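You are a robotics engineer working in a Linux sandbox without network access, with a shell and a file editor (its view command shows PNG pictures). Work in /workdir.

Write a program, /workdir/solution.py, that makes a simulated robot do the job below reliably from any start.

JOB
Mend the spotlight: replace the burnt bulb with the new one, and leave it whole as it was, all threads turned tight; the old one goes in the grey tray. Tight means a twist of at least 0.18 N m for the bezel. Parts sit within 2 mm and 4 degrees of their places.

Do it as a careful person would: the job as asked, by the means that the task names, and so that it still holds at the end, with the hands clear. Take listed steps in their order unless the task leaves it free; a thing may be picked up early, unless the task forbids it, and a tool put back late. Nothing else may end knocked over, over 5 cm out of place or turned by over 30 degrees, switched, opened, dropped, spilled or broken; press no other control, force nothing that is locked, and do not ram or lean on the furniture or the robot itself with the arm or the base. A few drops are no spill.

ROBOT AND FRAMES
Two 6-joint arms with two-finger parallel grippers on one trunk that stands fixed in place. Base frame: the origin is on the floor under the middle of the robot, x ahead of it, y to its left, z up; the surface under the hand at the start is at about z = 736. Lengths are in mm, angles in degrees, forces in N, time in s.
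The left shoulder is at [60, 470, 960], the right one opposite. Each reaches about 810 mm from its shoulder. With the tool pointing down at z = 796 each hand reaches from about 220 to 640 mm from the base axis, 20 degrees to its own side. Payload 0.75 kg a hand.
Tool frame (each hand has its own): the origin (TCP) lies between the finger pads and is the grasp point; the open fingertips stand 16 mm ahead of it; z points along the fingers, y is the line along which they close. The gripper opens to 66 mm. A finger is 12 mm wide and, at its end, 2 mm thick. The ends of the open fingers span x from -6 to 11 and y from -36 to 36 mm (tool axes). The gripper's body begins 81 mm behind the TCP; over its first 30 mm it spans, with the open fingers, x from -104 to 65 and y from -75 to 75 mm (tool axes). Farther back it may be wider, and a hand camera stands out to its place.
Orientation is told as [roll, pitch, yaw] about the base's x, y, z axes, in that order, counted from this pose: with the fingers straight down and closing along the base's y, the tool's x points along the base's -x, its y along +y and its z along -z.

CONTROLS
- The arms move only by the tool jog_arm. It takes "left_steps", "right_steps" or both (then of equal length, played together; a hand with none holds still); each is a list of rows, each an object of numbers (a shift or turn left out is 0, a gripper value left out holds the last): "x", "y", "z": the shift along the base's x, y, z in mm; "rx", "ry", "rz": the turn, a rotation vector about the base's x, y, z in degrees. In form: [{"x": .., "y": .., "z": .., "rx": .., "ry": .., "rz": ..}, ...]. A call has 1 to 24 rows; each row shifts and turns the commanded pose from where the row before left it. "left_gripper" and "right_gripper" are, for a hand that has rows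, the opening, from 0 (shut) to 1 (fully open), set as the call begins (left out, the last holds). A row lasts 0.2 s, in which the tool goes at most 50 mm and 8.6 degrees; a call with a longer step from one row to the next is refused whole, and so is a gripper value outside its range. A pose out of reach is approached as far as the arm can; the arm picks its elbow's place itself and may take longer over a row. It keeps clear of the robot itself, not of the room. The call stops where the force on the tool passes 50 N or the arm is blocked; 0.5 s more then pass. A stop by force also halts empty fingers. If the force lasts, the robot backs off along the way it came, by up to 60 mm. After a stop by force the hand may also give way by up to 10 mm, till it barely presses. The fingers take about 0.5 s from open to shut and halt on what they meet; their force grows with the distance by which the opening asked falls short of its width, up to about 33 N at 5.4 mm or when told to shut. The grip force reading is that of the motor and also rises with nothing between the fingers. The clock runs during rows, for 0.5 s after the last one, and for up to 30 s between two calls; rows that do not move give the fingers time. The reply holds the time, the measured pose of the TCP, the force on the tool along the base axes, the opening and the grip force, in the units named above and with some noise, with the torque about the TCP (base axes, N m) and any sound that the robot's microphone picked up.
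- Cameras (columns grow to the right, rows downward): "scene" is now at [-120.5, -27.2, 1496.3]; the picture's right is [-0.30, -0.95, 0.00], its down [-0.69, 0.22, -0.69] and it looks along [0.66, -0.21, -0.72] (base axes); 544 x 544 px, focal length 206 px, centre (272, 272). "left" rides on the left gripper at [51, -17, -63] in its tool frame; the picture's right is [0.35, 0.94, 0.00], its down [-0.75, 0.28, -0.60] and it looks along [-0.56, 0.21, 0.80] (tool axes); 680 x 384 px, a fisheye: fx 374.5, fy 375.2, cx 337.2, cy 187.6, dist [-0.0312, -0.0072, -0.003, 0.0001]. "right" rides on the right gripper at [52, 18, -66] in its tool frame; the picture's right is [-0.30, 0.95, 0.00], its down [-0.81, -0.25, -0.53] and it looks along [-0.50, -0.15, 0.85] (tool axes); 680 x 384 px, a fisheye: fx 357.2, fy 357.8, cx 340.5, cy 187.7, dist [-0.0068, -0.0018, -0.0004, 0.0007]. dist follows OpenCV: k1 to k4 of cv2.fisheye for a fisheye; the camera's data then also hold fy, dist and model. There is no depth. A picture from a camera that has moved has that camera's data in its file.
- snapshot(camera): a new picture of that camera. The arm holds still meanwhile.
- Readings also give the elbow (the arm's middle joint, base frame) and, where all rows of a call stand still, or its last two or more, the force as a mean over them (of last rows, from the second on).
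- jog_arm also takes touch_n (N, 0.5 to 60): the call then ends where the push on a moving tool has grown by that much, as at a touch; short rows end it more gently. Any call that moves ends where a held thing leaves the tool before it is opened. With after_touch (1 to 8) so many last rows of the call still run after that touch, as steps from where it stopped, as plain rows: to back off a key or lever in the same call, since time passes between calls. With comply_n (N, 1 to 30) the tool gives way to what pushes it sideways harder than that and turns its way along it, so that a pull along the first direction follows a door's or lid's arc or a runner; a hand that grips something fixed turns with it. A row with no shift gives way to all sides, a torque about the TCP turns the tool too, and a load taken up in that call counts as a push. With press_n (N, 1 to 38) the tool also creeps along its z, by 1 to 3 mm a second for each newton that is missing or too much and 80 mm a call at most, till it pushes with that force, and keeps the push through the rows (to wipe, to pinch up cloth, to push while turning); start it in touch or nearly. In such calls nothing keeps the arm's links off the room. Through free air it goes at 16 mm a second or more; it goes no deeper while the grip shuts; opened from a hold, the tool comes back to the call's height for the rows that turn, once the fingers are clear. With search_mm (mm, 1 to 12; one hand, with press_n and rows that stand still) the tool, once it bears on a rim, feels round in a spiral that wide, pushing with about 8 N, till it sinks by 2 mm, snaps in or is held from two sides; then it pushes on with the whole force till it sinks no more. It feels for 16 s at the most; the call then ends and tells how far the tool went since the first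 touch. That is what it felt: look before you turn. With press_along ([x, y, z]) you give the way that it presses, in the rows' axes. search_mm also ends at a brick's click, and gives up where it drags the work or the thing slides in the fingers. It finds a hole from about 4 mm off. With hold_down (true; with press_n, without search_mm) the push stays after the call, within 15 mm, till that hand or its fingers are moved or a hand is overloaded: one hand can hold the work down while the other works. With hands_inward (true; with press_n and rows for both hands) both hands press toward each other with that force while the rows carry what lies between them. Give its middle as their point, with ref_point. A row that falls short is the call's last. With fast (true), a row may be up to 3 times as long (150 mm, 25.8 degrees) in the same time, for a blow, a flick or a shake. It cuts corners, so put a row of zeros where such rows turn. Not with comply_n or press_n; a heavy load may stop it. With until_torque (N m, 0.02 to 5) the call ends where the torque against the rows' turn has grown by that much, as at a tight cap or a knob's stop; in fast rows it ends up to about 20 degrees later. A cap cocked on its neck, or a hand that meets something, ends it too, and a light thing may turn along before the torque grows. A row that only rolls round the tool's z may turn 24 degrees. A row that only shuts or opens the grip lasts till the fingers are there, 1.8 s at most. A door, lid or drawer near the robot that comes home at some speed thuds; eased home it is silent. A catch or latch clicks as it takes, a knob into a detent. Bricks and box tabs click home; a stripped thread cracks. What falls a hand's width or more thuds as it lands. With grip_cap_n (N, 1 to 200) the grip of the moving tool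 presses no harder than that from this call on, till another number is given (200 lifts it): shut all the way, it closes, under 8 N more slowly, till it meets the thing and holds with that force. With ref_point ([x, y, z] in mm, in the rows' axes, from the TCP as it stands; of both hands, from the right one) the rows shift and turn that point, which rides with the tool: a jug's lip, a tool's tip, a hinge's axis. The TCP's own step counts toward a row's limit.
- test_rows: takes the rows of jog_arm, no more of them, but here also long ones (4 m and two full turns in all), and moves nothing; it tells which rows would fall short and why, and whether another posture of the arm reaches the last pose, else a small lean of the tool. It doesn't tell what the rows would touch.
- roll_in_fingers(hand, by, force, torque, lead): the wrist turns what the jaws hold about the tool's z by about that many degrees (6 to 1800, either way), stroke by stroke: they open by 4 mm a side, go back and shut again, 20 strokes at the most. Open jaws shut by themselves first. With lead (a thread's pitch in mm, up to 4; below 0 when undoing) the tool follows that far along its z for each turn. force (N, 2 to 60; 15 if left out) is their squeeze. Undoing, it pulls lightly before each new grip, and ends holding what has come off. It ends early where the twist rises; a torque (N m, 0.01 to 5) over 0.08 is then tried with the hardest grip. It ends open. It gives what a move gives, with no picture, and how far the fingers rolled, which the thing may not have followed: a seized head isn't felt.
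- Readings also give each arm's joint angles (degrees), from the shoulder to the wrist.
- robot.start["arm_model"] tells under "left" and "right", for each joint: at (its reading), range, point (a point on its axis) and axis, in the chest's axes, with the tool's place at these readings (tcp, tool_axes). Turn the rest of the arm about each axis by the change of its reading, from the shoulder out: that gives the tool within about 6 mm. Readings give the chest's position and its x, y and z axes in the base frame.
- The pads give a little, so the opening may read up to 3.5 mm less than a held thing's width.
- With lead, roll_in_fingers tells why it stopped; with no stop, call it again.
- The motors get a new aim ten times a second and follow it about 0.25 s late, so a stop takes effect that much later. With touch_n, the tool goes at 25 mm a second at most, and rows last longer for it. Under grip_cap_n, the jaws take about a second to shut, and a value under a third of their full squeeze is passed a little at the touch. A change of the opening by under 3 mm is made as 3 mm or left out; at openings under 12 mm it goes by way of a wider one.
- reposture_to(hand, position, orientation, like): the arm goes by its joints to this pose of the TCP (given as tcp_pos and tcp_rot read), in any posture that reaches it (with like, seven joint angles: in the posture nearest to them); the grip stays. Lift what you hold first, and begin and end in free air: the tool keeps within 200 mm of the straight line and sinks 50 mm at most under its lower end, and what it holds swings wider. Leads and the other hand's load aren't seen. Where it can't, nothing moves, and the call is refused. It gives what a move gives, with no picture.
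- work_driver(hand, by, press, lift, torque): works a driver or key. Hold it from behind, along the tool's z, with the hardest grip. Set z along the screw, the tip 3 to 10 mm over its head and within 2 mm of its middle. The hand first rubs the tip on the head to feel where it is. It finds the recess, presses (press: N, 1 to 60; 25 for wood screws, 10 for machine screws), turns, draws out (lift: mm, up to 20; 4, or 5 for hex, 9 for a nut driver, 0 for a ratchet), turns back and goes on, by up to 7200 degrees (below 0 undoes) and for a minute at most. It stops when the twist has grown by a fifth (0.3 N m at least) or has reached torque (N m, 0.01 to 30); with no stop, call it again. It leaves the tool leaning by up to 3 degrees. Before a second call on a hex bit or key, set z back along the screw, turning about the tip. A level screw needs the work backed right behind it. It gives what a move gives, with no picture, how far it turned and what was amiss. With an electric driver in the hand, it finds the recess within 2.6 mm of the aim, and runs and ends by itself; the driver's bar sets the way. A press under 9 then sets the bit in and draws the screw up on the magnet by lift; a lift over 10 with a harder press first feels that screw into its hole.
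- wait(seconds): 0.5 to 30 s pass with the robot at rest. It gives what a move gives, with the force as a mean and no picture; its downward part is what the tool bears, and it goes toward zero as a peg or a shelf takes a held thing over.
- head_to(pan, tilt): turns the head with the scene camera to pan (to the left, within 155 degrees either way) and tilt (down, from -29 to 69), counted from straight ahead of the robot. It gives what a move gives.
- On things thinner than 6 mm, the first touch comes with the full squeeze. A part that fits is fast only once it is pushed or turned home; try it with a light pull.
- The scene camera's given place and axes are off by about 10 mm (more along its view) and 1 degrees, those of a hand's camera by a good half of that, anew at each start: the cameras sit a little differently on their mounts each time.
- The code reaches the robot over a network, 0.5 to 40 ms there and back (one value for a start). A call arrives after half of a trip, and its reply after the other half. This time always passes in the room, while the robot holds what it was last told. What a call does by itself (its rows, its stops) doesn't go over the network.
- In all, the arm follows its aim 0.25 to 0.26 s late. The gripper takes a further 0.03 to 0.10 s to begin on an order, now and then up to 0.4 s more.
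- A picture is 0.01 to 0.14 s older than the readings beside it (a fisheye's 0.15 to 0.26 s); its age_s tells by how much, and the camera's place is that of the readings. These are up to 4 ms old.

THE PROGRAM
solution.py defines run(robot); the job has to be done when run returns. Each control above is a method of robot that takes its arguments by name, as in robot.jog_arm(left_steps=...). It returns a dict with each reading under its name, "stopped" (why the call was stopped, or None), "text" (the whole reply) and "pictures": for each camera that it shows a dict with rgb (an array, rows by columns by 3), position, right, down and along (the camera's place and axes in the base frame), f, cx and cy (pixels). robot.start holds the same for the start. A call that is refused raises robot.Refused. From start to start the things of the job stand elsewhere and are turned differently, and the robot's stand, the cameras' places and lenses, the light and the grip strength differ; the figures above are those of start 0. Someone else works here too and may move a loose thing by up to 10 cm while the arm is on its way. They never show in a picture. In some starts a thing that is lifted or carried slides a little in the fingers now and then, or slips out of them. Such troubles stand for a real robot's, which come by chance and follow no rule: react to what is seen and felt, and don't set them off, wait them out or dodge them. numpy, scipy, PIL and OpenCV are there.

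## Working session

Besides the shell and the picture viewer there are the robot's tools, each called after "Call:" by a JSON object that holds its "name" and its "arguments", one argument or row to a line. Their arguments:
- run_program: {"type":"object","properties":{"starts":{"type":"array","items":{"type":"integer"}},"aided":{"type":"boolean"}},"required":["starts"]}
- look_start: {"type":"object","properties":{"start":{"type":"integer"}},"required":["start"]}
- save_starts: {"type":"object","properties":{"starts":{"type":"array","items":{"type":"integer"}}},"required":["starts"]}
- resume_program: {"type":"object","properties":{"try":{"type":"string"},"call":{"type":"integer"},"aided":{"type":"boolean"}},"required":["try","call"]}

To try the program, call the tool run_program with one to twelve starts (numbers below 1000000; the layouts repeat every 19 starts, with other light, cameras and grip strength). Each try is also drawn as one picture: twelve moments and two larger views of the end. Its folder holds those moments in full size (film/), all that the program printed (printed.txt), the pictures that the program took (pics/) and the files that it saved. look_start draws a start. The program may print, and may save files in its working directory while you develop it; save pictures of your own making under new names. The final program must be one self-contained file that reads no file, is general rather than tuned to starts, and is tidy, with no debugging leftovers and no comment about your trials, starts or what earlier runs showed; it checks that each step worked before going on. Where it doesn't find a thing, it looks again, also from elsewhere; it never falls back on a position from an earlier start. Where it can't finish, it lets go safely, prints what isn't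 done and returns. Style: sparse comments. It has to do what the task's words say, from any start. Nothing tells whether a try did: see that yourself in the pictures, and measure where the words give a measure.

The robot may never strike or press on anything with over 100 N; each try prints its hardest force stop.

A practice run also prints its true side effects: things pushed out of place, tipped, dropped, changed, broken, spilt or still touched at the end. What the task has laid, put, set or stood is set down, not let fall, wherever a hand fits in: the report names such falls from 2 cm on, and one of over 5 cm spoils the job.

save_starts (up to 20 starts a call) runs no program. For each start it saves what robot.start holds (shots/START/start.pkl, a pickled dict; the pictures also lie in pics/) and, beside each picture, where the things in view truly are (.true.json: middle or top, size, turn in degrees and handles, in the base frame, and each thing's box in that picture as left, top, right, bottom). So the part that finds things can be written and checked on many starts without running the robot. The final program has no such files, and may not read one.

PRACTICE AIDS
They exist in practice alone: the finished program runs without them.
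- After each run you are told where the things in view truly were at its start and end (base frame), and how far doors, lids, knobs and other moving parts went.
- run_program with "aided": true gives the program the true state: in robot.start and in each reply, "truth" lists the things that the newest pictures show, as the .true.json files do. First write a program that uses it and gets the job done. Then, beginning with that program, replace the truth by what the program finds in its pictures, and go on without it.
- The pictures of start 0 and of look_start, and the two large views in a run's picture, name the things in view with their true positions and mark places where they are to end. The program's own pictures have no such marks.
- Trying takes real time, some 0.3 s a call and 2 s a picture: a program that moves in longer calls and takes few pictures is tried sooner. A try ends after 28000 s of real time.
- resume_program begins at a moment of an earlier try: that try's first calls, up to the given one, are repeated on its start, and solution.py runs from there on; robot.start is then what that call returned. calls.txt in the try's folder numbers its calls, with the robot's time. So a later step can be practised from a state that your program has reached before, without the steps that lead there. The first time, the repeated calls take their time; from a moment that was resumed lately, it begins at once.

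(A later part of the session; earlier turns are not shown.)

```bash
cd /workdir/dev && wc -l src/* && cat src/00_head.py src/10_arm.py
```

```text
   73 src/00_head.py
  193 src/10_arm.py
  197 src/20_cam.py
  192 src/30_solid.py
   14 src/35_shapes.py
  115 src/40_bench.py
  593 src/50_job.py
   48 src/99_dev.py
 1425 total
"""Mends the spotlight: opens it, swaps the bulb and closes it again."""
import functools
import itertools

import cv2
import numpy as np
from scipy import ndimage, sparse, spatial
from scipy.spatial.transform import Rotation

UP = np.array([0.0, 0.0, 1.0])
LEVEL = np.eye(3)
FINGERS_DOWN = np.diag([-1.0, 1.0, -1.0])
OPEN = 66.0
TIP = 15.4
TABLE_ABOUT = 736.0
GLARE = np.log(258)


class Failure(Exception):
    """The job cannot go on."""


class Trouble(Failure):
    """A step that did not work, and may work when it is done again."""


class Stopped(Trouble):
    """A move that the robot cut short."""


def turn(vector):
    return Rotation.from_rotvec(np.asarray(vector, float), degrees=True).as_matrix()


def turn_of(matrix):
    return Rotation.from_matrix(matrix).as_rotvec(degrees=True)


def norm(v):
    return np.linalg.norm(v, axis=-1)


def unit(v):
    return v / (norm(v)[..., None] + 1e-12)


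def angle(a, b):
    return np.degrees(np.arctan2(norm(np.cross(a, b)), np.sum(a * b, -1)))


def swing(a, b):
    """The shortest turn from direction a to direction b."""
    axis = np.cross(a, b)
    return turn(angle(a, b) * unit(axis if norm(axis) > 1e-9 else np.cross(a, [0.6, 0.8, 0.0])))


def wrap(degrees):
    return (degrees + 180) % 360 - 180


def heading(degrees):
    a = np.radians(degrees)
    return np.stack([np.cos(a), np.sin(a), 0 * a], -1)


def bearing_of(v):
    return np.degrees(np.arctan2(v[1], v[0]))


def facing(yaw, lean=0.0, roll=0.0):
    """Tool axes with the camera looking toward yaw and the fingers leaning that way."""
    return turn([0, 0, yaw]) @ turn([0, -lean, 0]) @ turn([roll, 0, 0]) @ FINGERS_DOWN



class Arm:
    """One arm, steered joint by joint so that the sag and friction of each can be allowed for."""

    JOINTS = [0, 1, 3, 4, 5, 6]
    BAND = np.array([0.1, 1.25, 0.33, 0.15, 0.18, 0.2])
    WRIST = 200.0

    def __init__(self, robot, side):
        self.robot, self.side = robot, side
        model = robot.start["arm_model"][side]
        chest = np.array(robot.start["chest position"])
        self.zero = np.array(model["at"])[self.JOINTS]
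        self.limits = np.array(model["range"])[self.JOINTS]
        self.points = np.array(model["point"])[self.JOINTS] + chest
        self.axes = unit(np.array(model["axis"])[self.JOINTS])
        self.tool = np.array(model["tcp"]) + chest, turn(turn_of(np.array(model["tool_axes"]).T))
        self.points[5], self.axes[5] = self.tool[0], self.tool[1][:, 2] * np.sign(self.axes[5] @ self.tool[1][:, 2])
        self.shoulder = self.points[1]
        self.hand = np.sign(self.shoulder[1])
        self.offset, self.origin = np.zeros(6), np.zeros(3)
        self.band, self.sag, self.way = self.BAND.copy(), np.array([0, -1.2, 0, 0, 0, 0.0]), np.zeros(6)
        self.read(robot.start)
        self.aim = self.q.copy()
        place, axes = Picture(robot.start["pictures"][side]).told
        self.mount = self.given_mount = (place - self.told[0]) @ self.told[1], self.told[1].T @ axes

    def chain(self, q):
        """TCP, tool axes and Jacobian (per degree) at these joint angles."""
        R, t, axes, points = LEVEL, np.zeros(3), [], []
        for axis, point, change in zip(self.axes, self.points, np.radians(q - self.zero)):
            axes.append(R @ axis)
            points.append(R @ point + t)
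            Q = cv2.Rodrigues(axis * change)[0]
            t, R = t + R @ (point - Q @ point), R @ Q
        p, axes = R @ self.tool[0] + t, np.array(axes)
        return p, R @ self.tool[1], np.vstack([np.radians(np.cross(axes, p - points)).T, axes.T])

    def pose(self, q=None):
        """Where the tool truly is at these joint readings."""
        p, R, _ = self.chain((self.q if q is None else q) + self.offset)
        return p + self.origin, R

    def solve(self, p, R, q=None):
        """Joint readings that give this true pose, or None."""
        if q is None:
            q = [-self.hand * self.bearing(p), 40, 65, 0, 70, self.hand * wrap(bearing_of(-R[:, 0]) - self.bearing(p))]
        q = np.array(q)
        for _ in range(40):
            at, axes, J = self.chain(q + self.offset)
            error = np.r_[p - self.origin - at, turn_of(R @ axes.T)]
            if np.abs(error).max() < 0.005:
                inside = (q > self.limits[:, 0] + 3) & (q < self.limits[:, 1] - 3)
                return q if inside.all() else None
            step = np.linalg.solve(J.T @ J + 1e-4 * np.eye(6), J.T @ error)
            q += step * min(1, 15 / np.abs(step).max())
            q[2] = max(q[2], 26.0)
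        return None

    def stretch(self, p, R):
        return norm(p - self.origin - self.WRIST * R[:, 2] - self.shoulder)

    def reaches(self, p, R):
        q = self.solve(p, R) if 370 < self.stretch(p, R) < 590 else None
        return q is not None and q[4] > 20 and abs(q[3]) < 80 and abs(q[5]) < 160

    def bearing(self, p):
        return bearing_of(p - self.origin - self.shoulder)

    def within_reach(self, p, R):
        """The point moved toward or away from the shoulder till the arm reaches it."""
        for _ in range(200):
            stretch = self.stretch(p, R)
            if 380 < stretch < 588:
                break
            p = p + 2 * np.sign(480 - stretch) * heading(self.bearing(p - self.WRIST * R[:, 2]))
        return p

    def angles_at(self, q, p, R):
        """Sharpens the coarsely read joint angles by a finely read pose."""
        at, axes, J = self.chain(q)
        return q + np.linalg.lstsq(np.vstack([J, np.eye(6)]), np.r_[p - at, turn_of(R @ axes.T), np.zeros(6)], rcond=None)[0]

    def read(self, reply):
        names = "joint angles", "tcp_pos", "tcp_rot", "width", "ft_torque"
        q, p, angles, self.width, self.torque = (np.array(reply[f"{self.side}_{name}"], float) for name in names)
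        self.told = p, Rotation.from_euler("xyz", angles, degrees=True).as_matrix() @ FINGERS_DOWN
        self.q = self.angles_at(q[self.JOINTS], *self.told)

    def play(self, aims, width=None, **options):
        """Sends joint aims, one a row."""
        rows, last, (p0, R0, _) = [], self.aim, self.chain(self.aim)
        for aim in aims:
            p, R, _ = self.chain(aim)
            for part in np.linspace(last, aim, 2 + int(max(norm(p - p0) / 45, norm(turn_of(R @ R0.T)) / 8.1)))[1:]:
                p, R, _ = self.chain(part)
                rows.append((part, dict(zip(("x", "y", "z", "rx", "ry", "rz"), np.r_[p - p0, turn_of(R @ R0.T)].tolist()))))
                last, p0, R0 = part, p, R
        if width is not None:
            options[self.side + "_gripper"] = float(np.clip(width / OPEN, 0, 1))
        for first in range(0, len(rows), 24):
            parts, steps = zip(*rows[first:first + 24])
            reply = self.robot.jog_arm(**{self.side + "_steps": list(steps)}, **options)
            self.read(reply)
            self.aim = parts[-1]
            if reply["stopped"]:
                self.aim, self.way = self.q.copy(), np.zeros(6)
                raise Stopped(f"the {self.side} arm stopped: {reply['stopped']}")

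    def load(self, q):
        p, R, _ = self.chain(q)
        return np.array([1, (200 + norm((p - self.WRIST * R[:, 2] - self.shoulder)[:2])) / 700, 1, 1, 1, 1])

    def lead(self, q, way):
        return (self.sag + way * self.band) * self.load(q)

    def follow(self, path, rest=1, free=True, **options):
        """Runs through joint angles, leading each joint by its sag and friction, and learns these in free air."""
        aims, aim, last, run = [], self.aim, self.q, np.zeros(6)
        for q in path:
            moves = np.abs(q - last) > 0.015
            way = np.where(moves, np.sign(q - last), self.way)
            turned = way != self.way
            if turned.any() and not aims:
                aim = np.where(turned, last + self.lead(last, 0.8 * way), aim)
                aims.append(aim)
            run = np.where(turned, 0, run) + np.where(moves, np.abs(q - last), 0)
            aim = np.where(moves, q + self.lead(q, way), aim)
            aims.append(aim)
            last, self.way = np.where(moves, q, last), way
        self.play(aims + [aim] * rest, **options)
        if free:
            miss = np.clip(np.where(run > 0, last - self.q, 0) / self.load(last), -1.5, 1.5)
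            miss *= np.clip(0.15 + 0.5 * np.abs(miss), 0, 0.7)
            wider = np.clip(self.band + 0.4 * miss * self.way, 0.5 * self.BAND, 1.8 * self.BAND) - self.band
            self.band += wider
            self.sag += miss - wider * self.way

    def move(self, p, R, step=5.0, **options):
        """Goes along a straight line."""
        p0, R0 = self.pose()
        rotation, path = turn_of(R @ R0.T), [self.q]
        for part in np.linspace(0, 1, 2 + int(max(norm(p - p0) / step, norm(rotation) / 7)))[1:]:
            path.append(self.solve(p0 + part * (p - p0), turn(part * rotation) @ R0, path[-1]))
            if path[-1] is None:
                raise Trouble(f"the {self.side} arm does not reach")
        self.follow(path[1:], **options)

    def nudge(self, p, R, **options):
        """One short step toward a pose, reversing only the joints that have to."""
        (at, axes), weight = self.pose(), np.array([1, 1, 0.4, 0.9, 0.9, 0.5])
        A, b = self.chain(self.q + self.offset)[2] * weight[:, None], np.r_[p - at, turn_of(R @ axes.T)] * weight

        def cost(step):
            unsure = (step != 0) * np.where(step * self.way > 0, 0.02, 0.03 + 0.08 * self.band)
            return norm(A @ step - b) ** 2 + 0.02 * step @ step + np.sum((norm(A.T) * unsure) ** 2)

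        choices = (A * used for used in itertools.product((0, 1), repeat=6))
        self.follow([self.q + min((np.linalg.solve(B.T @ B + 0.02 * np.eye(6), B.T @ b) for B in choices), key=cost)], **options)

    def settle(self, p, R, within=0.6):
        for _ in range(8):
            at, axes = self.pose()
            if norm((p - at)[:2]) < within and abs(p[2] - at[2]) < 2.5 * within and norm(turn_of(R @ axes.T)) < 0.6 + within:
                return
            self.nudge(p, R)

    def relax(self):
        """Takes the pull off all joints, so that the hand stays where it is when it lets go."""
        self.way = np.zeros(6)
        self.play([self.q + self.lead(self.q, self.way)])

    def grip(self, width):
        self.play([self.aim] * 3, width)

    def snap(self):
        self.play([self.aim])
        return Picture(self.robot.snapshot(camera=self.side)["pictures"][self.side], self)

    def reposture(self, q):
        """Goes to joint angles in a way that leaves the robot's commanded pose exactly known."""
        p, R, _ = self.chain(q)
        angles = Rotation.from_matrix(R @ FINGERS_DOWN).as_euler("xyz", degrees=True)
        self.read(self.robot.reposture_to(hand=self.side, position=p.tolist(), orientation=angles.tolist(), like=np.insert(q, 2, 0).tolist()))
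        self.aim, self.way = q.copy(), np.zeros(6)

    def anchor(self):
        """Clears the drift that the robot's commanded pose gathers over many rows."""
        self.reposture(self.q + self.lead(self.q, 0))

    def park(self):
        self.reposture(self.solve(np.array([300, 380 * self.hand, 1050]), facing(-20 * self.hand)))
```

```bash
cd /workdir/dev && cat src/50_job.py | head -420
```

```text
GAZE = np.array([-0.5, 0.0, 0.866])
# Views round the lamp: the aim's offset in x and y, the tool's yaw, lean and roll, and the distance.
SURVEY = [(-40, 130, 20, -5, 0, 260), (20, 20, -10, 30, 10, 330), (40, 0, -55, 25, -10, 330), (0, 0, -65, 5, 10, 230),
          (-60, -80, -60, 10, -8, 260), (20, -30, -30, 25, -12, 310), (20, 0, 15, 20, -10, 290), (0, 0, 10, 0, -15, 220),
          (-70, 0, -10, -15, -10, 230), (30, 40, -20, 10, 12, 250), (0, 0, -35, 15, 0, 240)]
PACE = np.array([1.8, 1.8, 2.5, 6, 6, 7])
SHOULDER = 37.9
TRAY_FLOOR = 4.0
# Ways to screw: the tool's lean and half of the stroke that goes with it.
STROKES = [(0, 85), (6, 65), (10, 55), (15, 50), (22, 45)]
TIGHT = 0.65


class Thing:
    """A thing of the job. A part is pinched at a level, so deep in the fingers, and enters its seat so far."""

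    def __init__(self, name, solid, tint, sure, pinch=0.0, depth=0.0, seat=0.0, entry=0.0):
        self.name, self.solid, self.tint, self.sure = name, solid, tint, sure
        self.pinch, self.depth, self.seat, self.entry = pinch, depth, seat, entry * solid.scale[2]
        self.opening = min(OPEN, 2 * solid.radius + 14)
        self.overlap = solid.height - pinch * solid.scale[2] + depth

    def is_at(self, found, doubt=0.0):
        """Takes a fitted solid for the thing if it matches well enough."""
        if found.match > self.sure + doubt:
            self.solid = found
        return self.solid is found

    def fills(self, width):
        return abs(width + 1.2 - 2 * self.solid.radius) < 3.5

    def standing(self, foot):
        return Solid(self.solid.shape, foot, self.solid.scale)

    def in_hand(self, lean):
        """The part in tool axes when the fingers lean so against its axis."""
        solid = self.standing(np.zeros(3)).turned(facing(0, lean).T)
        return solid.moved([3.3, 0, TIP - self.depth] - solid.at(self.pinch))


def hand_gap(arm, local, width):
    """How far the hand keeps from these points, given in tool axes."""
    x, y, back = local[:, 0], np.abs(local[:, 1]), TIP - local[:, 2]
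    out = y - width / 2
    fingers = np.max([-back, back - 100, np.abs(x - 3.3) - 5 - 0.21 * back, -out, 0.92 * (out - 1.6 - 0.43 * back)], 0)
    body = np.max([TIP + 81 - back, x - 65, -104 - x, y - 75], 0)
    return np.min([fingers, body, norm(local - arm.mount[0]) - 22])


def joint_path(corners):
    return [q for a, b in zip(corners, corners[1:]) for q in np.linspace(a, b, 2 + int(np.max(np.abs(b - a) / PACE)))[1:]]


def viewpoint(arm, target, R, distance):
    return target - R @ (distance * GAZE + arm.mount[0] * [1, 0, 1])


class Job:
    def __init__(self, robot):
        self.robot = robot
        self.arms = [Arm(robot, "left"), Arm(robot, "right")]
        self.arm = self.part = self.held = self.source = self.bench = None
        self.things, self.fixed = [], []

    # Getting to know the table

    def rough_lamp(self):
        for pan in (0, 20, -20):
            self.robot.head_to(pan=pan, tilt=50)
            self.robot.wait(seconds=0.5)
            place = spot_lamp(Picture(self.robot.snapshot(camera="scene")["pictures"]["scene"]))
            if place is not None:
                return place
        raise Failure("the lamp was not found")

    def survey(self, arm, lamp):
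        """Calibrates the arm on views round the lamp; gives the pictures, the points seen and the bezel."""
        pictures = []
        for farther in (0, 40):
            for dx, dy, yaw, lean, roll, distance in SURVEY:
                R = facing(arm.hand * yaw, lean, arm.hand * roll)
                p = viewpoint(arm, lamp + [dx, arm.hand * dy, 70], R, distance + farther)
                q = arm.solve(arm.within_reach(np.r_[p[:2], max(p[2], lamp[2] + 170)], R), R)
                if q is not None:
                    arm.follow(joint_path([arm.q, q]), rest=2)
                    pictures.append(arm.snap())
            arm.park()
            try:
                points = calibrate(arm, pictures)
            except Trouble as trouble:
                print(trouble)
                continue
            guess = Solid(BEZEL, lamp + SHOULDER * UP, 1.0)
            shifts = lattice((90, 90, 0), 5)
            guess = guess.moved(shifts[votes(orange, pictures, guess.middle + shifts, 45).argmax()])
            bezel = fit([Solid(BEZEL, guess.foot, k) for k in (0.94, 1, 1.06)], best_views(pictures, guess), (16, 16, 20), size=0.03, step=4)
            bezel = refine(bezel, pictures, (3, 3, 3), size=0.03)
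            dbg("bezel", arm.side, bezel.foot, bezel.scale, bezel.match)
            if bezel.match > 0.6:
                return pictures, points, bezel
        raise Failure(f"the {arm.side} hand's camera did not make out the lamp")

    def explore(self):
        for arm in self.arms:
            arm.park()
            arm.grip(OPEN)
        lamp = self.rough_lamp()
        self.arms.sort(key=lambda arm: norm(arm.shoulder - lamp))
        pictures, points, bezel = self.survey(self.arms[0], lamp)
        more_pictures, more_points, again = self.survey(self.arms[1], bezel.at(-SHOULDER))
        R = align(self.arms[1], more_points, again.middle, points, bezel.middle)
        for picture in more_pictures:
            picture.locate()
        pictures, points = pictures + more_pictures, np.vstack([points, (more_points - again.middle) @ R.T + bezel.middle])
        self.arms.sort(key=lambda arm: arm.stretch(bezel.foot, FINGERS_DOWN))

        size = np.mean([bezel.scale, again.scale])
        boards = [Solid(BOARD, bezel.at(-SHOULDER), size, turn([0, 0, yaw])) for yaw in range(0, 180, 6)]
        board = fit(boards, best_views(pictures, boards[0], 8), (2, 2, 3), (0, 0, 4), others=[bezel], step=3)
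        if board.match < 0.5:
            raise Failure("the lamp's board was not made out")
        self.fixed = [board, Solid(BODY, board.foot, size, board.frame)]
        self.neck = Solid(NECK, np.r_[bezel.foot[:2], board.at(SHOULDER)[2]], size)
        self.bench = Bench(pictures, points, board.foot)

        self.bezel = Thing("bezel", Solid(BEZEL, bezel.foot, size), orange, 0.5, pinch=50, depth=10, seat=5.5, entry=56)
        self.reflector = Thing("reflector", Solid(REFLECTOR, self.neck.at(17.4), size), busy, 0.35, pinch=30, depth=8, seat=17.4, entry=7)
        self.old = Thing("burnt bulb", Solid(BULB, self.neck.at(1.5), size), dark, 0.35, pinch=17.5, depth=5, seat=1.5, entry=8)
        self.new = Thing("new bulb", self.old.solid, gold, 0.45, pinch=17.5, depth=5, seat=1.5, entry=8)
        self.tray = Thing("scrap tray", Solid(TRAY, board.foot, 1.0), self.bench.grey, 0.4)
        self.things = [self.bezel, self.reflector, self.old]
        frame(self)
        for thing in (self.tray, self.new):
            self.seek(thing, list(pictures))
            self.things.insert(-3, thing)
        self.bench.note_clutter(self.solids())

    # Looking

    def on_lamp(self, solid):
        return norm((solid.middle - self.neck.foot)[:2]) < 25

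    def solids(self, without=None):
        if self.part:
            self.part.solid = self.held.moved(*self.arm.pose())
        return self.fixed + [self.neck] + [thing.solid for thing in self.things if thing is not without]

    def look(self, point, aside=0.0, distance=200.0):
        arm, points = self.arm, self.obstacles()
        for farther, lean in itertools.product(range(0, 200, 20), (0, 10, -10, 20, -20, 30)):
            R = facing(arm.bearing(point) + aside, lean)
            wanted = viewpoint(arm, point, R, distance + farther)
            p = arm.within_reach(wanted, R)
            if norm(p - wanted) <= farther / 2 and arm.reaches(p, R) and self.gap(p, R, points) > 20:
                self.travel(p, R)
                break
        return arm.snap()

    def confirm(self, thing, pictures, rise=0.1):
        """Whether the pictures show the thing about where it is thought to be; notes its place."""
        found = fit([thing.solid], best_views(pictures, thing.solid), (6, 6, rise), (0, 0, 3), others=self.solids(thing), tries=3)
        seen("confirm", thing, found)
        return thing.is_at(found)

    def inspect(self, part, pictures):
        """Whether the pictures show the part on the lamp, seated or cocked; notes its place."""
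        others, seat = self.solids(part), self.seat_of(part)[0]
        seated = fit([seat], pictures, (4, 4, 2), (3, 3, 0), others=others)
        tilts = turn([[0, 0, 0], *(tilt * heading(way) for tilt in (14, 30) for way in range(0, 360, 45))])
        guesses = [seat.turned(R).moved(height * UP) for R in tilts for height in np.arange(5, part.entry + 5, 16)]
        cocked = fit(guesses, pictures, (12, 12, 8), (8, 8, 0), others=others, step=4) if seated.match < 0.75 else seated
        seen("seated", part, seated)
        seen("cocked", part, cocked)
        return part.is_at(cocked if cocked.match > seated.match + 0.08 else seated)

    def search(self, thing, pictures):
        """Whether the pictures show the thing anywhere on the table; notes its place."""
        others, model, boxy = self.solids(thing), thing.standing(np.zeros(3)), thing is self.tray
        places = self.bench.cells[self.bench.top]
        places = places[np.all([solid.distance(places + 10 * UP) > 5 for solid in others if solid.shape is not TRAY], 0)]
        places += np.outer((self.tray.solid.distance(places + 10 * UP) < 0) * (not boxy), TRAY_FLOOR * UP)
        fits = []
        for index in peaks(votes(thing.tint, pictures, places + model.middle, 0.7 * model.bulk), places, 2 if boxy else 7, 1.5 * model.bulk):
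            guesses = [model.moved(places[index], turn([0, 0, yaw])) for yaw in range(0, 180 if boxy else 1, 10)]
            fits.append(fit(guesses, best_views(pictures, guesses[0]), (16, 16, 0.5), (0, 0, 8), others=others, step=4, tries=3))
        found = max(fits, key=lambda solid: solid.match)
        if boxy:
            guesses = [Solid(TRAY, found.foot, 1 + change, found.frame) for change in lattice((0.11, 0.11, 0), 0.035)]
            found = fit(guesses, best_views(pictures, found), (6, 6, 1), (0, 0, 3), 0.03, others)
        seen("search", thing, found)
        return thing.is_at(found, 0.05)

    def seek(self, thing, pictures):
        """Searches the pictures for the thing, and takes more from all round till it shows."""
        rounds = [(arm, side) for arm in ([self.arm] if self.part else self.arms) for side in (0, 1, -1)]
        while not self.search(thing, pictures):
            if not rounds:
                raise Failure(f"the {thing.name} was not found")
            arm, side = rounds.pop(0)
            self.use(arm)
            for dx, aside in ((-90, -40), (30, -20), (30, 30), (-90, 40)):
                pictures.append(self.look(self.fixed[0].foot + [dx, 140 * side, 0], aside, 260))

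    def find(self, thing):
        """Looks where the thing is; gives the pictures taken."""
        if self.on_lamp(thing.solid):
            pictures = [self.look(thing.solid.middle, aside, 150) for aside in (-50, 0, 50)]
            if self.inspect(thing, pictures):
                return pictures
        else:
            pictures = []
            for aside, distance in ((0, 200), (45, 270), (-45, 270)):
                pictures.append(self.look(thing.solid.middle, aside, distance))
                if self.confirm(thing, pictures[-1:]):
                    return pictures
        self.seek(thing, pictures)
        return pictures

    def review(self, pictures):
        """Checks where all loose things are, as someone may have moved one."""
        for thing in self.things:
            if not self.on_lamp(thing.solid) and not self.confirm(thing, pictures):
                pictures = pictures + self.find(thing)

    def sight_lamp(self):
        pictures = [self.look(self.neck.at(15), aside, 130) for aside in (-40, 40)]
        others = [solid for solid in self.solids() if solid is not self.neck]
        found = fit([self.neck], pictures, (3, 3, 1), others=others, step=1.5)
        dbg("neck", found.foot - self.neck.foot, found.match, "true", lamp_error(found))
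        if found.match > 0.3:
            self.neck = found
        for thing in self.things:
            if self.on_lamp(thing.solid):
                self.confirm(thing, pictures)

    # Moving

    def obstacles(self):
        skins = [solid.skin() for solid in self.solids(self.part)]
        return np.vstack([self.bench.clutter, *skins])

    def gap(self, p, R, points):
        local = (points - p) @ R
        return min(hand_gap(self.arm, local, self.arm.width), self.held.distance(local).min() if self.part else np.inf)

    def travel(self, p, R):
        """Goes up, over and down, high enough to clear everything."""
        arm, points = self.arm, self.obstacles()
        arm.anchor()
        ends = [arm.pose(), (p, R)]
        room = [self.gap(*end, points) - 1 for end in ends]

        def clear(at, axes):
            return self.gap(at, axes, points) > min(18, *(gap + 0.3 * norm(at - end[0]) for gap, end in zip(room, ends)))

        for height in max(ends[0][0][2], p[2]) + np.arange(0, 200, 15):
            corners = [arm.q, *(arm.solve(arm.within_reach(np.r_[at[:2], height], axes), axes) for at, axes in ends), arm.solve(p, R)]
            if all(q is not None for q in corners) and all(clear(*arm.pose(q)) for q in joint_path(corners)):
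                return arm.follow(joint_path(corners))
        raise Trouble(f"there is no clear way for the {arm.side} hand")

    def withdraw(self):
        self.travel(np.array([330, 330 * self.arm.hand, 1000]), facing(-20 * self.arm.hand))
        self.arm.park()

    def use(self, arm):
        if arm is not self.arm:
            self.withdraw()
            self.arm = arm

    # Carrying

    def stance(self, arm, part, held, solid):
        """The cost and tool axes of the best way to have the part, held so, at the place of the solid."""
        at_lamp = self.on_lamp(solid)
        points = np.vstack([self.bench.clutter] + [s.skin() for s in self.solids(part) if s in self.fixed or not (at_lamp and self.on_lamp(s))])
        points, rise, options = points[norm(points - solid.foot) < 320], (at_lamp * part.entry + 25) * UP, []
        for aside in range(-105, 106, 15):
            R = turn([0, 0, arm.bearing(solid.foot) + aside]) @ swing(FINGERS_DOWN @ held.axis, UP) @ FINGERS_DOWN
            p = solid.middle - R @ held.middle
            if all(370 < arm.stretch(at, R) < 590 for at in (p, p + rise)):
                gap = hand_gap(arm, (points - p) @ R, part.opening)
                if gap > 2:
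                    options.append((abs(aside) / 15 + max(0, 12 - gap) ** 2 / 3 + max(0, arm.stretch(p, R) - 545) / 8, p, R))
        for cost, p, R in sorted(options, key=lambda option: option[0]):
            if arm.reaches(p, R) and arm.reaches(p + rise, R):
                return cost, R
        return np.inf, None

    def plan(self, part, goals):
        """The best arm, hold, tool axes and goal for moving the part to one of the goals."""
        best = np.inf, None
        for arm, lean in itertools.product(self.arms, (8, 0, 15, -8, 22, -15, 29, 36)):
            held = part.in_hand(lean)
            cost = abs(lean - 6) / 4 + 2 * (arm is not self.arm)
            if cost < best[0]:
                taking, R = self.stance(arm, part, held, part.solid)
                for rank, goal in enumerate(goals):
                    if cost + taking + rank < best[0]:
                        total = cost + taking + rank + self.stance(arm, part, held, goal)[0]
                        if total < best[0]:
                            best = total, (arm, held, R, goal)
        dbg("plan", part.name, best[0], best[1] and (best[1][0].side, round(180 - best[1][1].tilt), round(bearing_of(-best[1][2][:, 0])), best[1][3].foot))
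        return best[1]

    def free_spots(self, part, near=None):
        cells = self.bench.cells.reshape(-1, 3)
        room = np.min([self.bench.margin.ravel()] + [solid.distance(cells + 10 * UP) for solid in self.solids(part)], 0) - part.solid.radius
        awkward = np.maximum(np.abs(norm((cells - self.arms[0].shoulder)[:, :2]) - 490) - 60, 0)
        scores = np.minimum(room, 45) - (0.08 * norm(cells - self.neck.foot) + 0.15 * awkward if near is None else 0.4 * norm(cells - near))
        return [part.standing(cells[index]) for index in peaks(np.where(room > 12, scores, -np.inf), cells, 5, 45)]

    def relay_spots(self, part):
        return self.free_spots(part, np.array([350, 0, self.bench.height]))

    def tray_spots(self, part):
        return [part.standing(np.r_[self.tray.solid.foot[:2], self.bench.height + TRAY_FLOOR])]

    def seat_of(self, part):
        return [part.standing(self.neck.at(part.seat))]

    def is_aside(self, part):
        return not self.on_lamp(part.solid)

    def is_in_tray(self, part):
        return self.tray.solid.distance(part.solid.middle) < -4

    def is_seated(self, part):
        off = part.solid.foot - self.neck.at(part.seat)
        return norm(off[:2]) < 3.5 and abs(off[2]) < 2.5 and part.solid.tilt < 6

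    def fetch(self, part, goals):
        """Picks the part up in a way that suits a goal; gives that goal."""
        plan = self.plan(part, goals(part)) or self.plan(part, self.relay_spots(part))
        if plan is None:
            raise Failure(f"the {part.name} is out of reach")
        arm, held, R, goal = plan
        self.use(arm)
        if self.on_lamp(goal):
            self.sight_lamp()
            goal = goals(part)[0]
        self.pick(part, held, R)
        return goal

    def pick(self, part, held, R):
        arm = self.arm
        grasp = lambda: part.solid.at(part.pinch) - R @ held.at(part.pinch)
        self.travel(grasp() + (part.overlap + 18) * UP, R)
        if not self.confirm(part, [arm.snap()]):
            raise Trouble(f"the {part.name} is not where it was")
        arm.grip(part.opening)
        arm.settle(grasp() + (part.overlap + 7) * UP, R, 1.4)
        arm.move(grasp(), R)
        arm.settle(grasp(), R, 0.9)
        arm.relax()
        arm.grip(0)
        st(arm, "shut", grasp(), R)
        if not part.fills(arm.width):
            arm.grip(part.opening)
            raise Trouble(f"the fingers missed the {part.name}")
        held = part.solid.seen_from(*arm.pose())
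        held = held.turned(swing(held.axis, held.axis * [1, 0, 1]))
        part.solid = held.moved([0, -held.middle[1], 0]).moved(*arm.pose())
        self.confirm(part, [arm.snap()])
        self.part, self.held, self.source = part, part.solid.seen_from(*arm.pose()), part.solid
        arm.move(arm.pose()[0] + (self.on_lamp(part.solid) * part.entry + 18) * UP, R, 4)

    def check_hold(self):
        """Looks at the part in the fingers; gives whether it has slid."""
        picture, others = self.arm.snap(), self.solids(self.part)
        was = self.held.moved(picture.tcp, picture.tool)
        same = refine(was, [picture], (0.3, 0.3, 0.03), (0.1, 0.1, 0.1), others=others)
        pinch = was.at(self.part.pinch)
        guesses = [was.moved(pinch - R @ pinch, R) for R in turn(np.outer(range(-24, 25, 8), picture.tool[:, 1]))]
        found = fit(guesses, [picture], (6, 6, 9), (4, 4, 4), others=others, step=3)
        seen("hold same", self.part, same)
        seen("hold free", self.part, found)
        slid = found.match > max(same.match + 0.1, self.part.sure)
        self.held = (found if slid else same).seen_from(picture.tcp, picture.tool)
        return slid

    def place(self, goal):
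        arm, part = self.arm, self.part
        entry, in_tray = self.on_lamp(goal) * part.entry, self.tray.solid.distance(goal.middle) < 0
        for _ in range(4):
            R = self.stance(arm, part, self.held, goal)[1]
            if R is None:
                raise Trouble(f"the {part.name} cannot be put down as it is held")
            self.travel(goal.foot - R @ self.held.foot + (entry + 20 + 20 * in_tray) * UP, R)
            if in_tray and not self.confirm(self.tray, [arm.snap()]):
                self.find(self.tray)
                goal = self.tray_spots(part)[0]
            elif not self.check_hold():
                break
        else:
            raise Trouble(f"the {part.name} did not come to rest over its place")
        p = goal.foot - R @ self.held.foot
        arm.move(p + (entry + 8) * UP, R, 4)
        if entry:
            self.insert(p, R, entry)
        else:
            arm.move(p - 3 * UP, R, 2, free=False)
        st(arm, "down", p, R)
        self.let_go(part)
        part.solid = goal

    def insert(self, p, R, entry):
        """Lowers the held part into its seat, and works it round where it catches on the rim."""
        arm = self.arm
        for above in (5, 3):
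            arm.nudge(p + (entry + above) * UP, R)
        arm.settle(p + (entry + 2) * UP, R)
        st(arm, "entry", p + entry * UP, R)
        if entry > 20:
            arm.move(p + 7 * UP, R, 3, free=False)
            arm.nudge(p + 5 * UP, R, free=False)
            st(arm, "deep", p, R)
```

```bash
cd /workdir/dev && sed -n 420,600p src/50_job.py; cat src/99_dev.py; cat mk.sh ed.py
```

```text
            st(arm, "deep", p, R)
        arm.move(p - 3 * UP, R, 2, free=False)
        toward = bearing_of(p - arm.pose()[0])
        for radius, around in itertools.product((1.5, 2.7, 4), (0, 60, -60, 180, 120, -120)):
            st(arm, "seat", p, R)
            if arm.pose()[0][2] < p[2] + 1.8:
                break
            arm.move(np.r_[p[:2], arm.pose()[0][2] - 3.5] + radius * heading(toward + around), R, free=False)

    def let_go(self, part):
        self.part = None
        self.arm.relax()
        self.arm.grip(part.opening)
        self.back_off(part.overlap + 16)

    def back_off(self, height):
        p, R = self.arm.pose()
        self.arm.move(self.arm.within_reach(p + height * UP, R), R)
        self.arm.grip(OPEN)

    def recover(self, trouble):
        """Gets an empty hand clear of things, and notes where to look first for a part that has fallen."""
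        print(f"Trying again: {trouble}")
        arm, part = self.arm, self.part
        arm.relax()
        if part and not part.fills(arm.width):
            near = norm((arm.pose()[0] - self.neck.foot)[:2]) < 50
            part.solid, self.part = self.seat_of(part)[0] if near else self.source, None
        if not self.part:
            self.back_off(40)

    def bring(self, part, goals, arrived):
        """Moves the part to one of its goals, till it is seen to have arrived."""
        for _ in range(9):
            try:
                if self.part:
                    self.set_aside()
                pictures = self.find(part)
                if arrived(part):
                    return
                self.review(pictures)
                self.place(self.fetch(part, goals))
            except Trouble as trouble:
                self.recover(trouble)
        raise Failure(f"the {part.name} did not get to its place")

    def set_aside(self):
        spots = self.free_spots(self.part, self.arm.pose()[0]) + [self.source]
        self.place(min(spots, key=lambda spot: self.stance(self.arm, self.part, self.held, spot)[0]))

    # Screwing

    def take_bezel(self, sense):
        """Grips the bezel for a stroke; gives the joint angles along that stroke, a degree apart."""
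        arm, bezel, out = self.arm, self.bezel, self.arm.bearing(self.neck.foot)
        lean, half = next((way for way in STROKES if arm.stretch(self.neck.at(62), facing(out + way[1], way[0])) < 574), STROKES[-1])
        R = facing(out - sense * half, lean)
        grasp = lambda: bezel.solid.at(51) - 7 * R[:, 2]
        if norm(arm.pose()[0] - grasp()) > 15:
            self.travel(grasp() + 35 * UP, R)
            self.see_bezel()
            arm.settle(grasp() + 29 * UP, R, 1.4)
            arm.move(grasp(), R)
        else:
            arm.anchor()
            arm.follow(self.arc(grasp(), R, UP, np.linspace(turn_of(arm.pose()[1] @ R.T)[2], 0, 23)[1:]))
        self.see_bezel()
        arm.settle(grasp(), R, 1.2)
        arm.relax()
        arm.grip(0)
        st(arm, "gripped", grasp(), R)
        if not bezel.fills(arm.width):
            raise Trouble("the fingers missed the bezel")
        p, R = arm.pose()
        return self.arc(p - 3 * UP, R, UP if lean else -R[:, 2], sense * np.arange(1, 2 * half + 1))

    def see_bezel(self):
        if not self.confirm(self.bezel, [self.arm.snap()], 2):
            raise Trouble("the bezel does not stand on the lamp")

    def bezel_gap(self):
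        return self.bezel.solid.foot[2] - self.neck.foot[2]

    def arc(self, p, R, axis, angles):
        path, centre = [self.arm.q], p + 7 * R[:, 2]
        for Q in turn(np.outer(angles, axis)):
            path.append(self.arm.solve(centre + Q @ (p - centre), Q @ R, path[-1]))
            if path[-1] is None:
                raise Trouble("the bezel is out of reach")
        return path[1:]

    def turn_bezel(self, sense, play):
        """Turns the bezel stroke by stroke, till play tells that it is enough."""
        self.use(self.arms[0])
        troubles = 0
        for _ in range(36):
            try:
                enough = play(self.take_bezel(sense))
                st(self.arm, "stroke")
                if enough:
                    return self.let_go(self.bezel)
                self.arm.relax()
                self.arm.grip(OPEN)
            except Trouble as trouble:
                self.arm.grip(OPEN)
                self.recover(trouble)
                self.find(self.bezel)
                troubles += 1
                if troubles > 3 or self.is_aside(self.bezel):
                    break
        raise Trouble("the bezel does not come " + ("loose" if sense > 0 else "tight"))

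    def unscrew(self):
        turned, gaps = [0], []

        def loosen(stroke):
            gaps.append(self.bezel_gap())
            self.arm.follow(stroke[3::4], free=False)
            rise = gaps[-1] - np.interp(turned[-1] - 300, turned, gaps, left=-np.inf)
            turned.append(turned[-1] + len(stroke))
            return gaps[-1] > 3.5 and rise < 0.6

        self.turn_bezel(1, loosen)
        dbg("heights", np.array(gaps))

    def tighten(self, stroke):
        """Plays a clockwise stroke, slowly near the thread's end; gives whether the bezel came tight."""
        arm = self.arm
        twist = lambda: -arm.torque @ arm.told[1][:, 2]
        stroke = stroke[::1 if self.bezel_gap() < 1.8 else 2]
        for _ in range(16):
            stroke = [q for q in stroke if arm.hand * (arm.q[5] - q[5]) > 0.5]
            if len(stroke) < 4:
                break
            try:
                arm.follow(stroke[:22], free=False, until_torque=0.45)
                dbg("run", arm.q[5], twist())
                if twist() < 0.3:
                    continue
            except Stopped as e:
                dbg("stop", arm.q[5], twist(), e)
            for _ in range(12):
                if twist() > TIGHT:
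                    return True
                arm.play([arm.aim - [0, 0, 0, 0, 0, arm.hand]])
                dbg("step", arm.q[5], twist())
        return False

    def screw(self):
        self.turn_bezel(-1, self.tighten)
        self.confirm(self.bezel, [self.look(self.bezel.solid.middle, aside, 160) for aside in (-40, 40)], 2)
        dbg("END bezel level", self.bezel.solid.foot - self.neck.foot)
        if self.bezel_gap() > 1.6:
            raise Trouble("the bezel came tight before it was home")

    # The whole job

    def mend(self):
        self.unscrew()
        for part in (self.bezel, self.reflector):
            self.bring(part, self.free_spots, self.is_aside)
        self.bring(self.old, self.tray_spots, self.is_in_tray)
        for part in (self.new, self.reflector, self.bezel):
            self.bring(part, self.seat_of, self.is_seated)
        self.screw()
        self.find(self.tray)
        self.bring(self.old, self.tray_spots, self.is_in_tray)


def run(robot):
    job = Job(robot)
    job.explore()
    job.mend()
    job.withdraw()


import pickle, traceback, time, builtins
np.set_printoptions(precision=1, suppress=True, linewidth=200)
OUT = []
class Tap:
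    def __init__(s, robot):
        s._r = robot; s.start = robot.start; s.Refused = robot.Refused; s.log = []; s.truth = {}; s.shift = np.zeros(3); s.job = None; s.fits = []; s.events = []
        s.note('start', {}, robot.start)
    def note(s, name, kw, rep):
        for t in rep.get('truth') or []: s.truth[t['name']] = {**t, 'call': len(s.log)}
        s.log.append((name, kw, {**rep, 'pictures': {c: {k: v for k, v in p.items() if k != 'rgb'} for c, p in rep['pictures'].items()}}))
        ex = [l for l in rep['text'].split('\n') if not l.startswith(('left_', 'right_', 't:', 'chest', 'head', 'taken')) and 'joints allow' not in l and 'mean' not in l]
        if ex: OUT.append('  [%d %s] %s' % (len(s.log) - 1, name, ex))
    def __getattr__(s, name):
        f = getattr(s._r, name)
        def g(**kw):
            rep = f(**kw); s.note(name, kw, rep); return rep
        return g
TAP = None
def dbg(*a):
    OUT.append(' '.join(['#%d' % (len(TAP.log) - 1)] + [str(round(float(x), 2) if isinstance(x, (float, np.floating)) else x) for x in a]))
def print(*a):
    dbg('PRINT', *a); builtins.print('#%d' % (len(TAP.log) - 1), *a)
def true_middle(t, solid):
    extra = {BULB: 1.4}.get(solid.shape, 0) * solid.scale[2]
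    return np.array(t['centre']) + TAP.shift - extra * solid.axis
def frame(job):
    TAP.job = job
    if 'bezel' in TAP.truth: TAP.shift = job.bezel.solid.middle - TAP.truth['bezel']['centre']
def lamp_error(s):
    t = TAP.truth.get('lamp body'); return t and (s.foot - t['centre'] - TAP.shift)[:2]
def seen(tag, thing, f):
    t = TAP.truth.get({'tray': 'scrap tray'}.get(thing.name, thing.name)); TAP.fits.append((len(TAP.log) - 1, tag, thing.name, f.foot, f.scale, f.frame, f.match))
    dbg(tag, thing.name, f.foot, 'd', f.foot - thing.solid.foot, 'tilt %.1f m %.2f' % (f.tilt, f.match), *(('err', f.middle - true_middle(t, f), 'tt', t['tilt'], '' if t['call'] == len(TAP.log) - 1 else 'old') if t else ()))
def st(a, tag, p=None, R=None):
    at, ax = a.pose()
    dbg(tag, at if p is None else at - p, '' if R is None else turn_of(ax @ R.T), 'w', a.width, 'Tz', a.torque[2])
_run = run
def run(robot):
    global TAP
    TAP = Tap(robot); t0 = time.process_time(); t1 = time.time()
    try: _run(TAP)
    except Exception: OUT.append(traceback.format_exc()); builtins.print(traceback.format_exc()[-500:])
    finally:
        builtins.print('cpu', round(time.process_time() - t0), 'real', round(time.time() - t1), [l for l in OUT if 'END' in l])
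        open('dbg.txt', 'w').write('\n'.join(OUT) + '\n'); pickle.dump(TAP.log, open('log.pkl', 'wb'))
        if TAP.job: pickle.dump(dict(arms={a.side: (a.offset, a.mount, a.origin) for a in TAP.job.arms}, fits=TAP.fits, shift=TAP.shift, fixed=[(s.foot, s.scale, s.frame) for s in TAP.job.fixed + [TAP.job.neck]]), open('state.pkl', 'wb'))
#!/bin/bash
cd /workdir/dev; cat src/[0-8]*.py "$@" src/99_dev.py > /workdir/solution.py; python3 -m py_compile /workdir/solution.py
def edit(f,*pairs):
    s=open('/workdir/dev/src/'+f).read()
    for a,b in zip(pairs[::2],pairs[1::2]):
        if isinstance(a,tuple):
            i=s.index(a[0]); j=s.index(a[1],i) if a[1] else len(s); s=s[:i]+b+s[j:]
        else:
            assert s.count(a)==1,(s.count(a),a); s=s.replace(a,b)
    open('/workdir/dev/src/'+f,'w').write(s)
```

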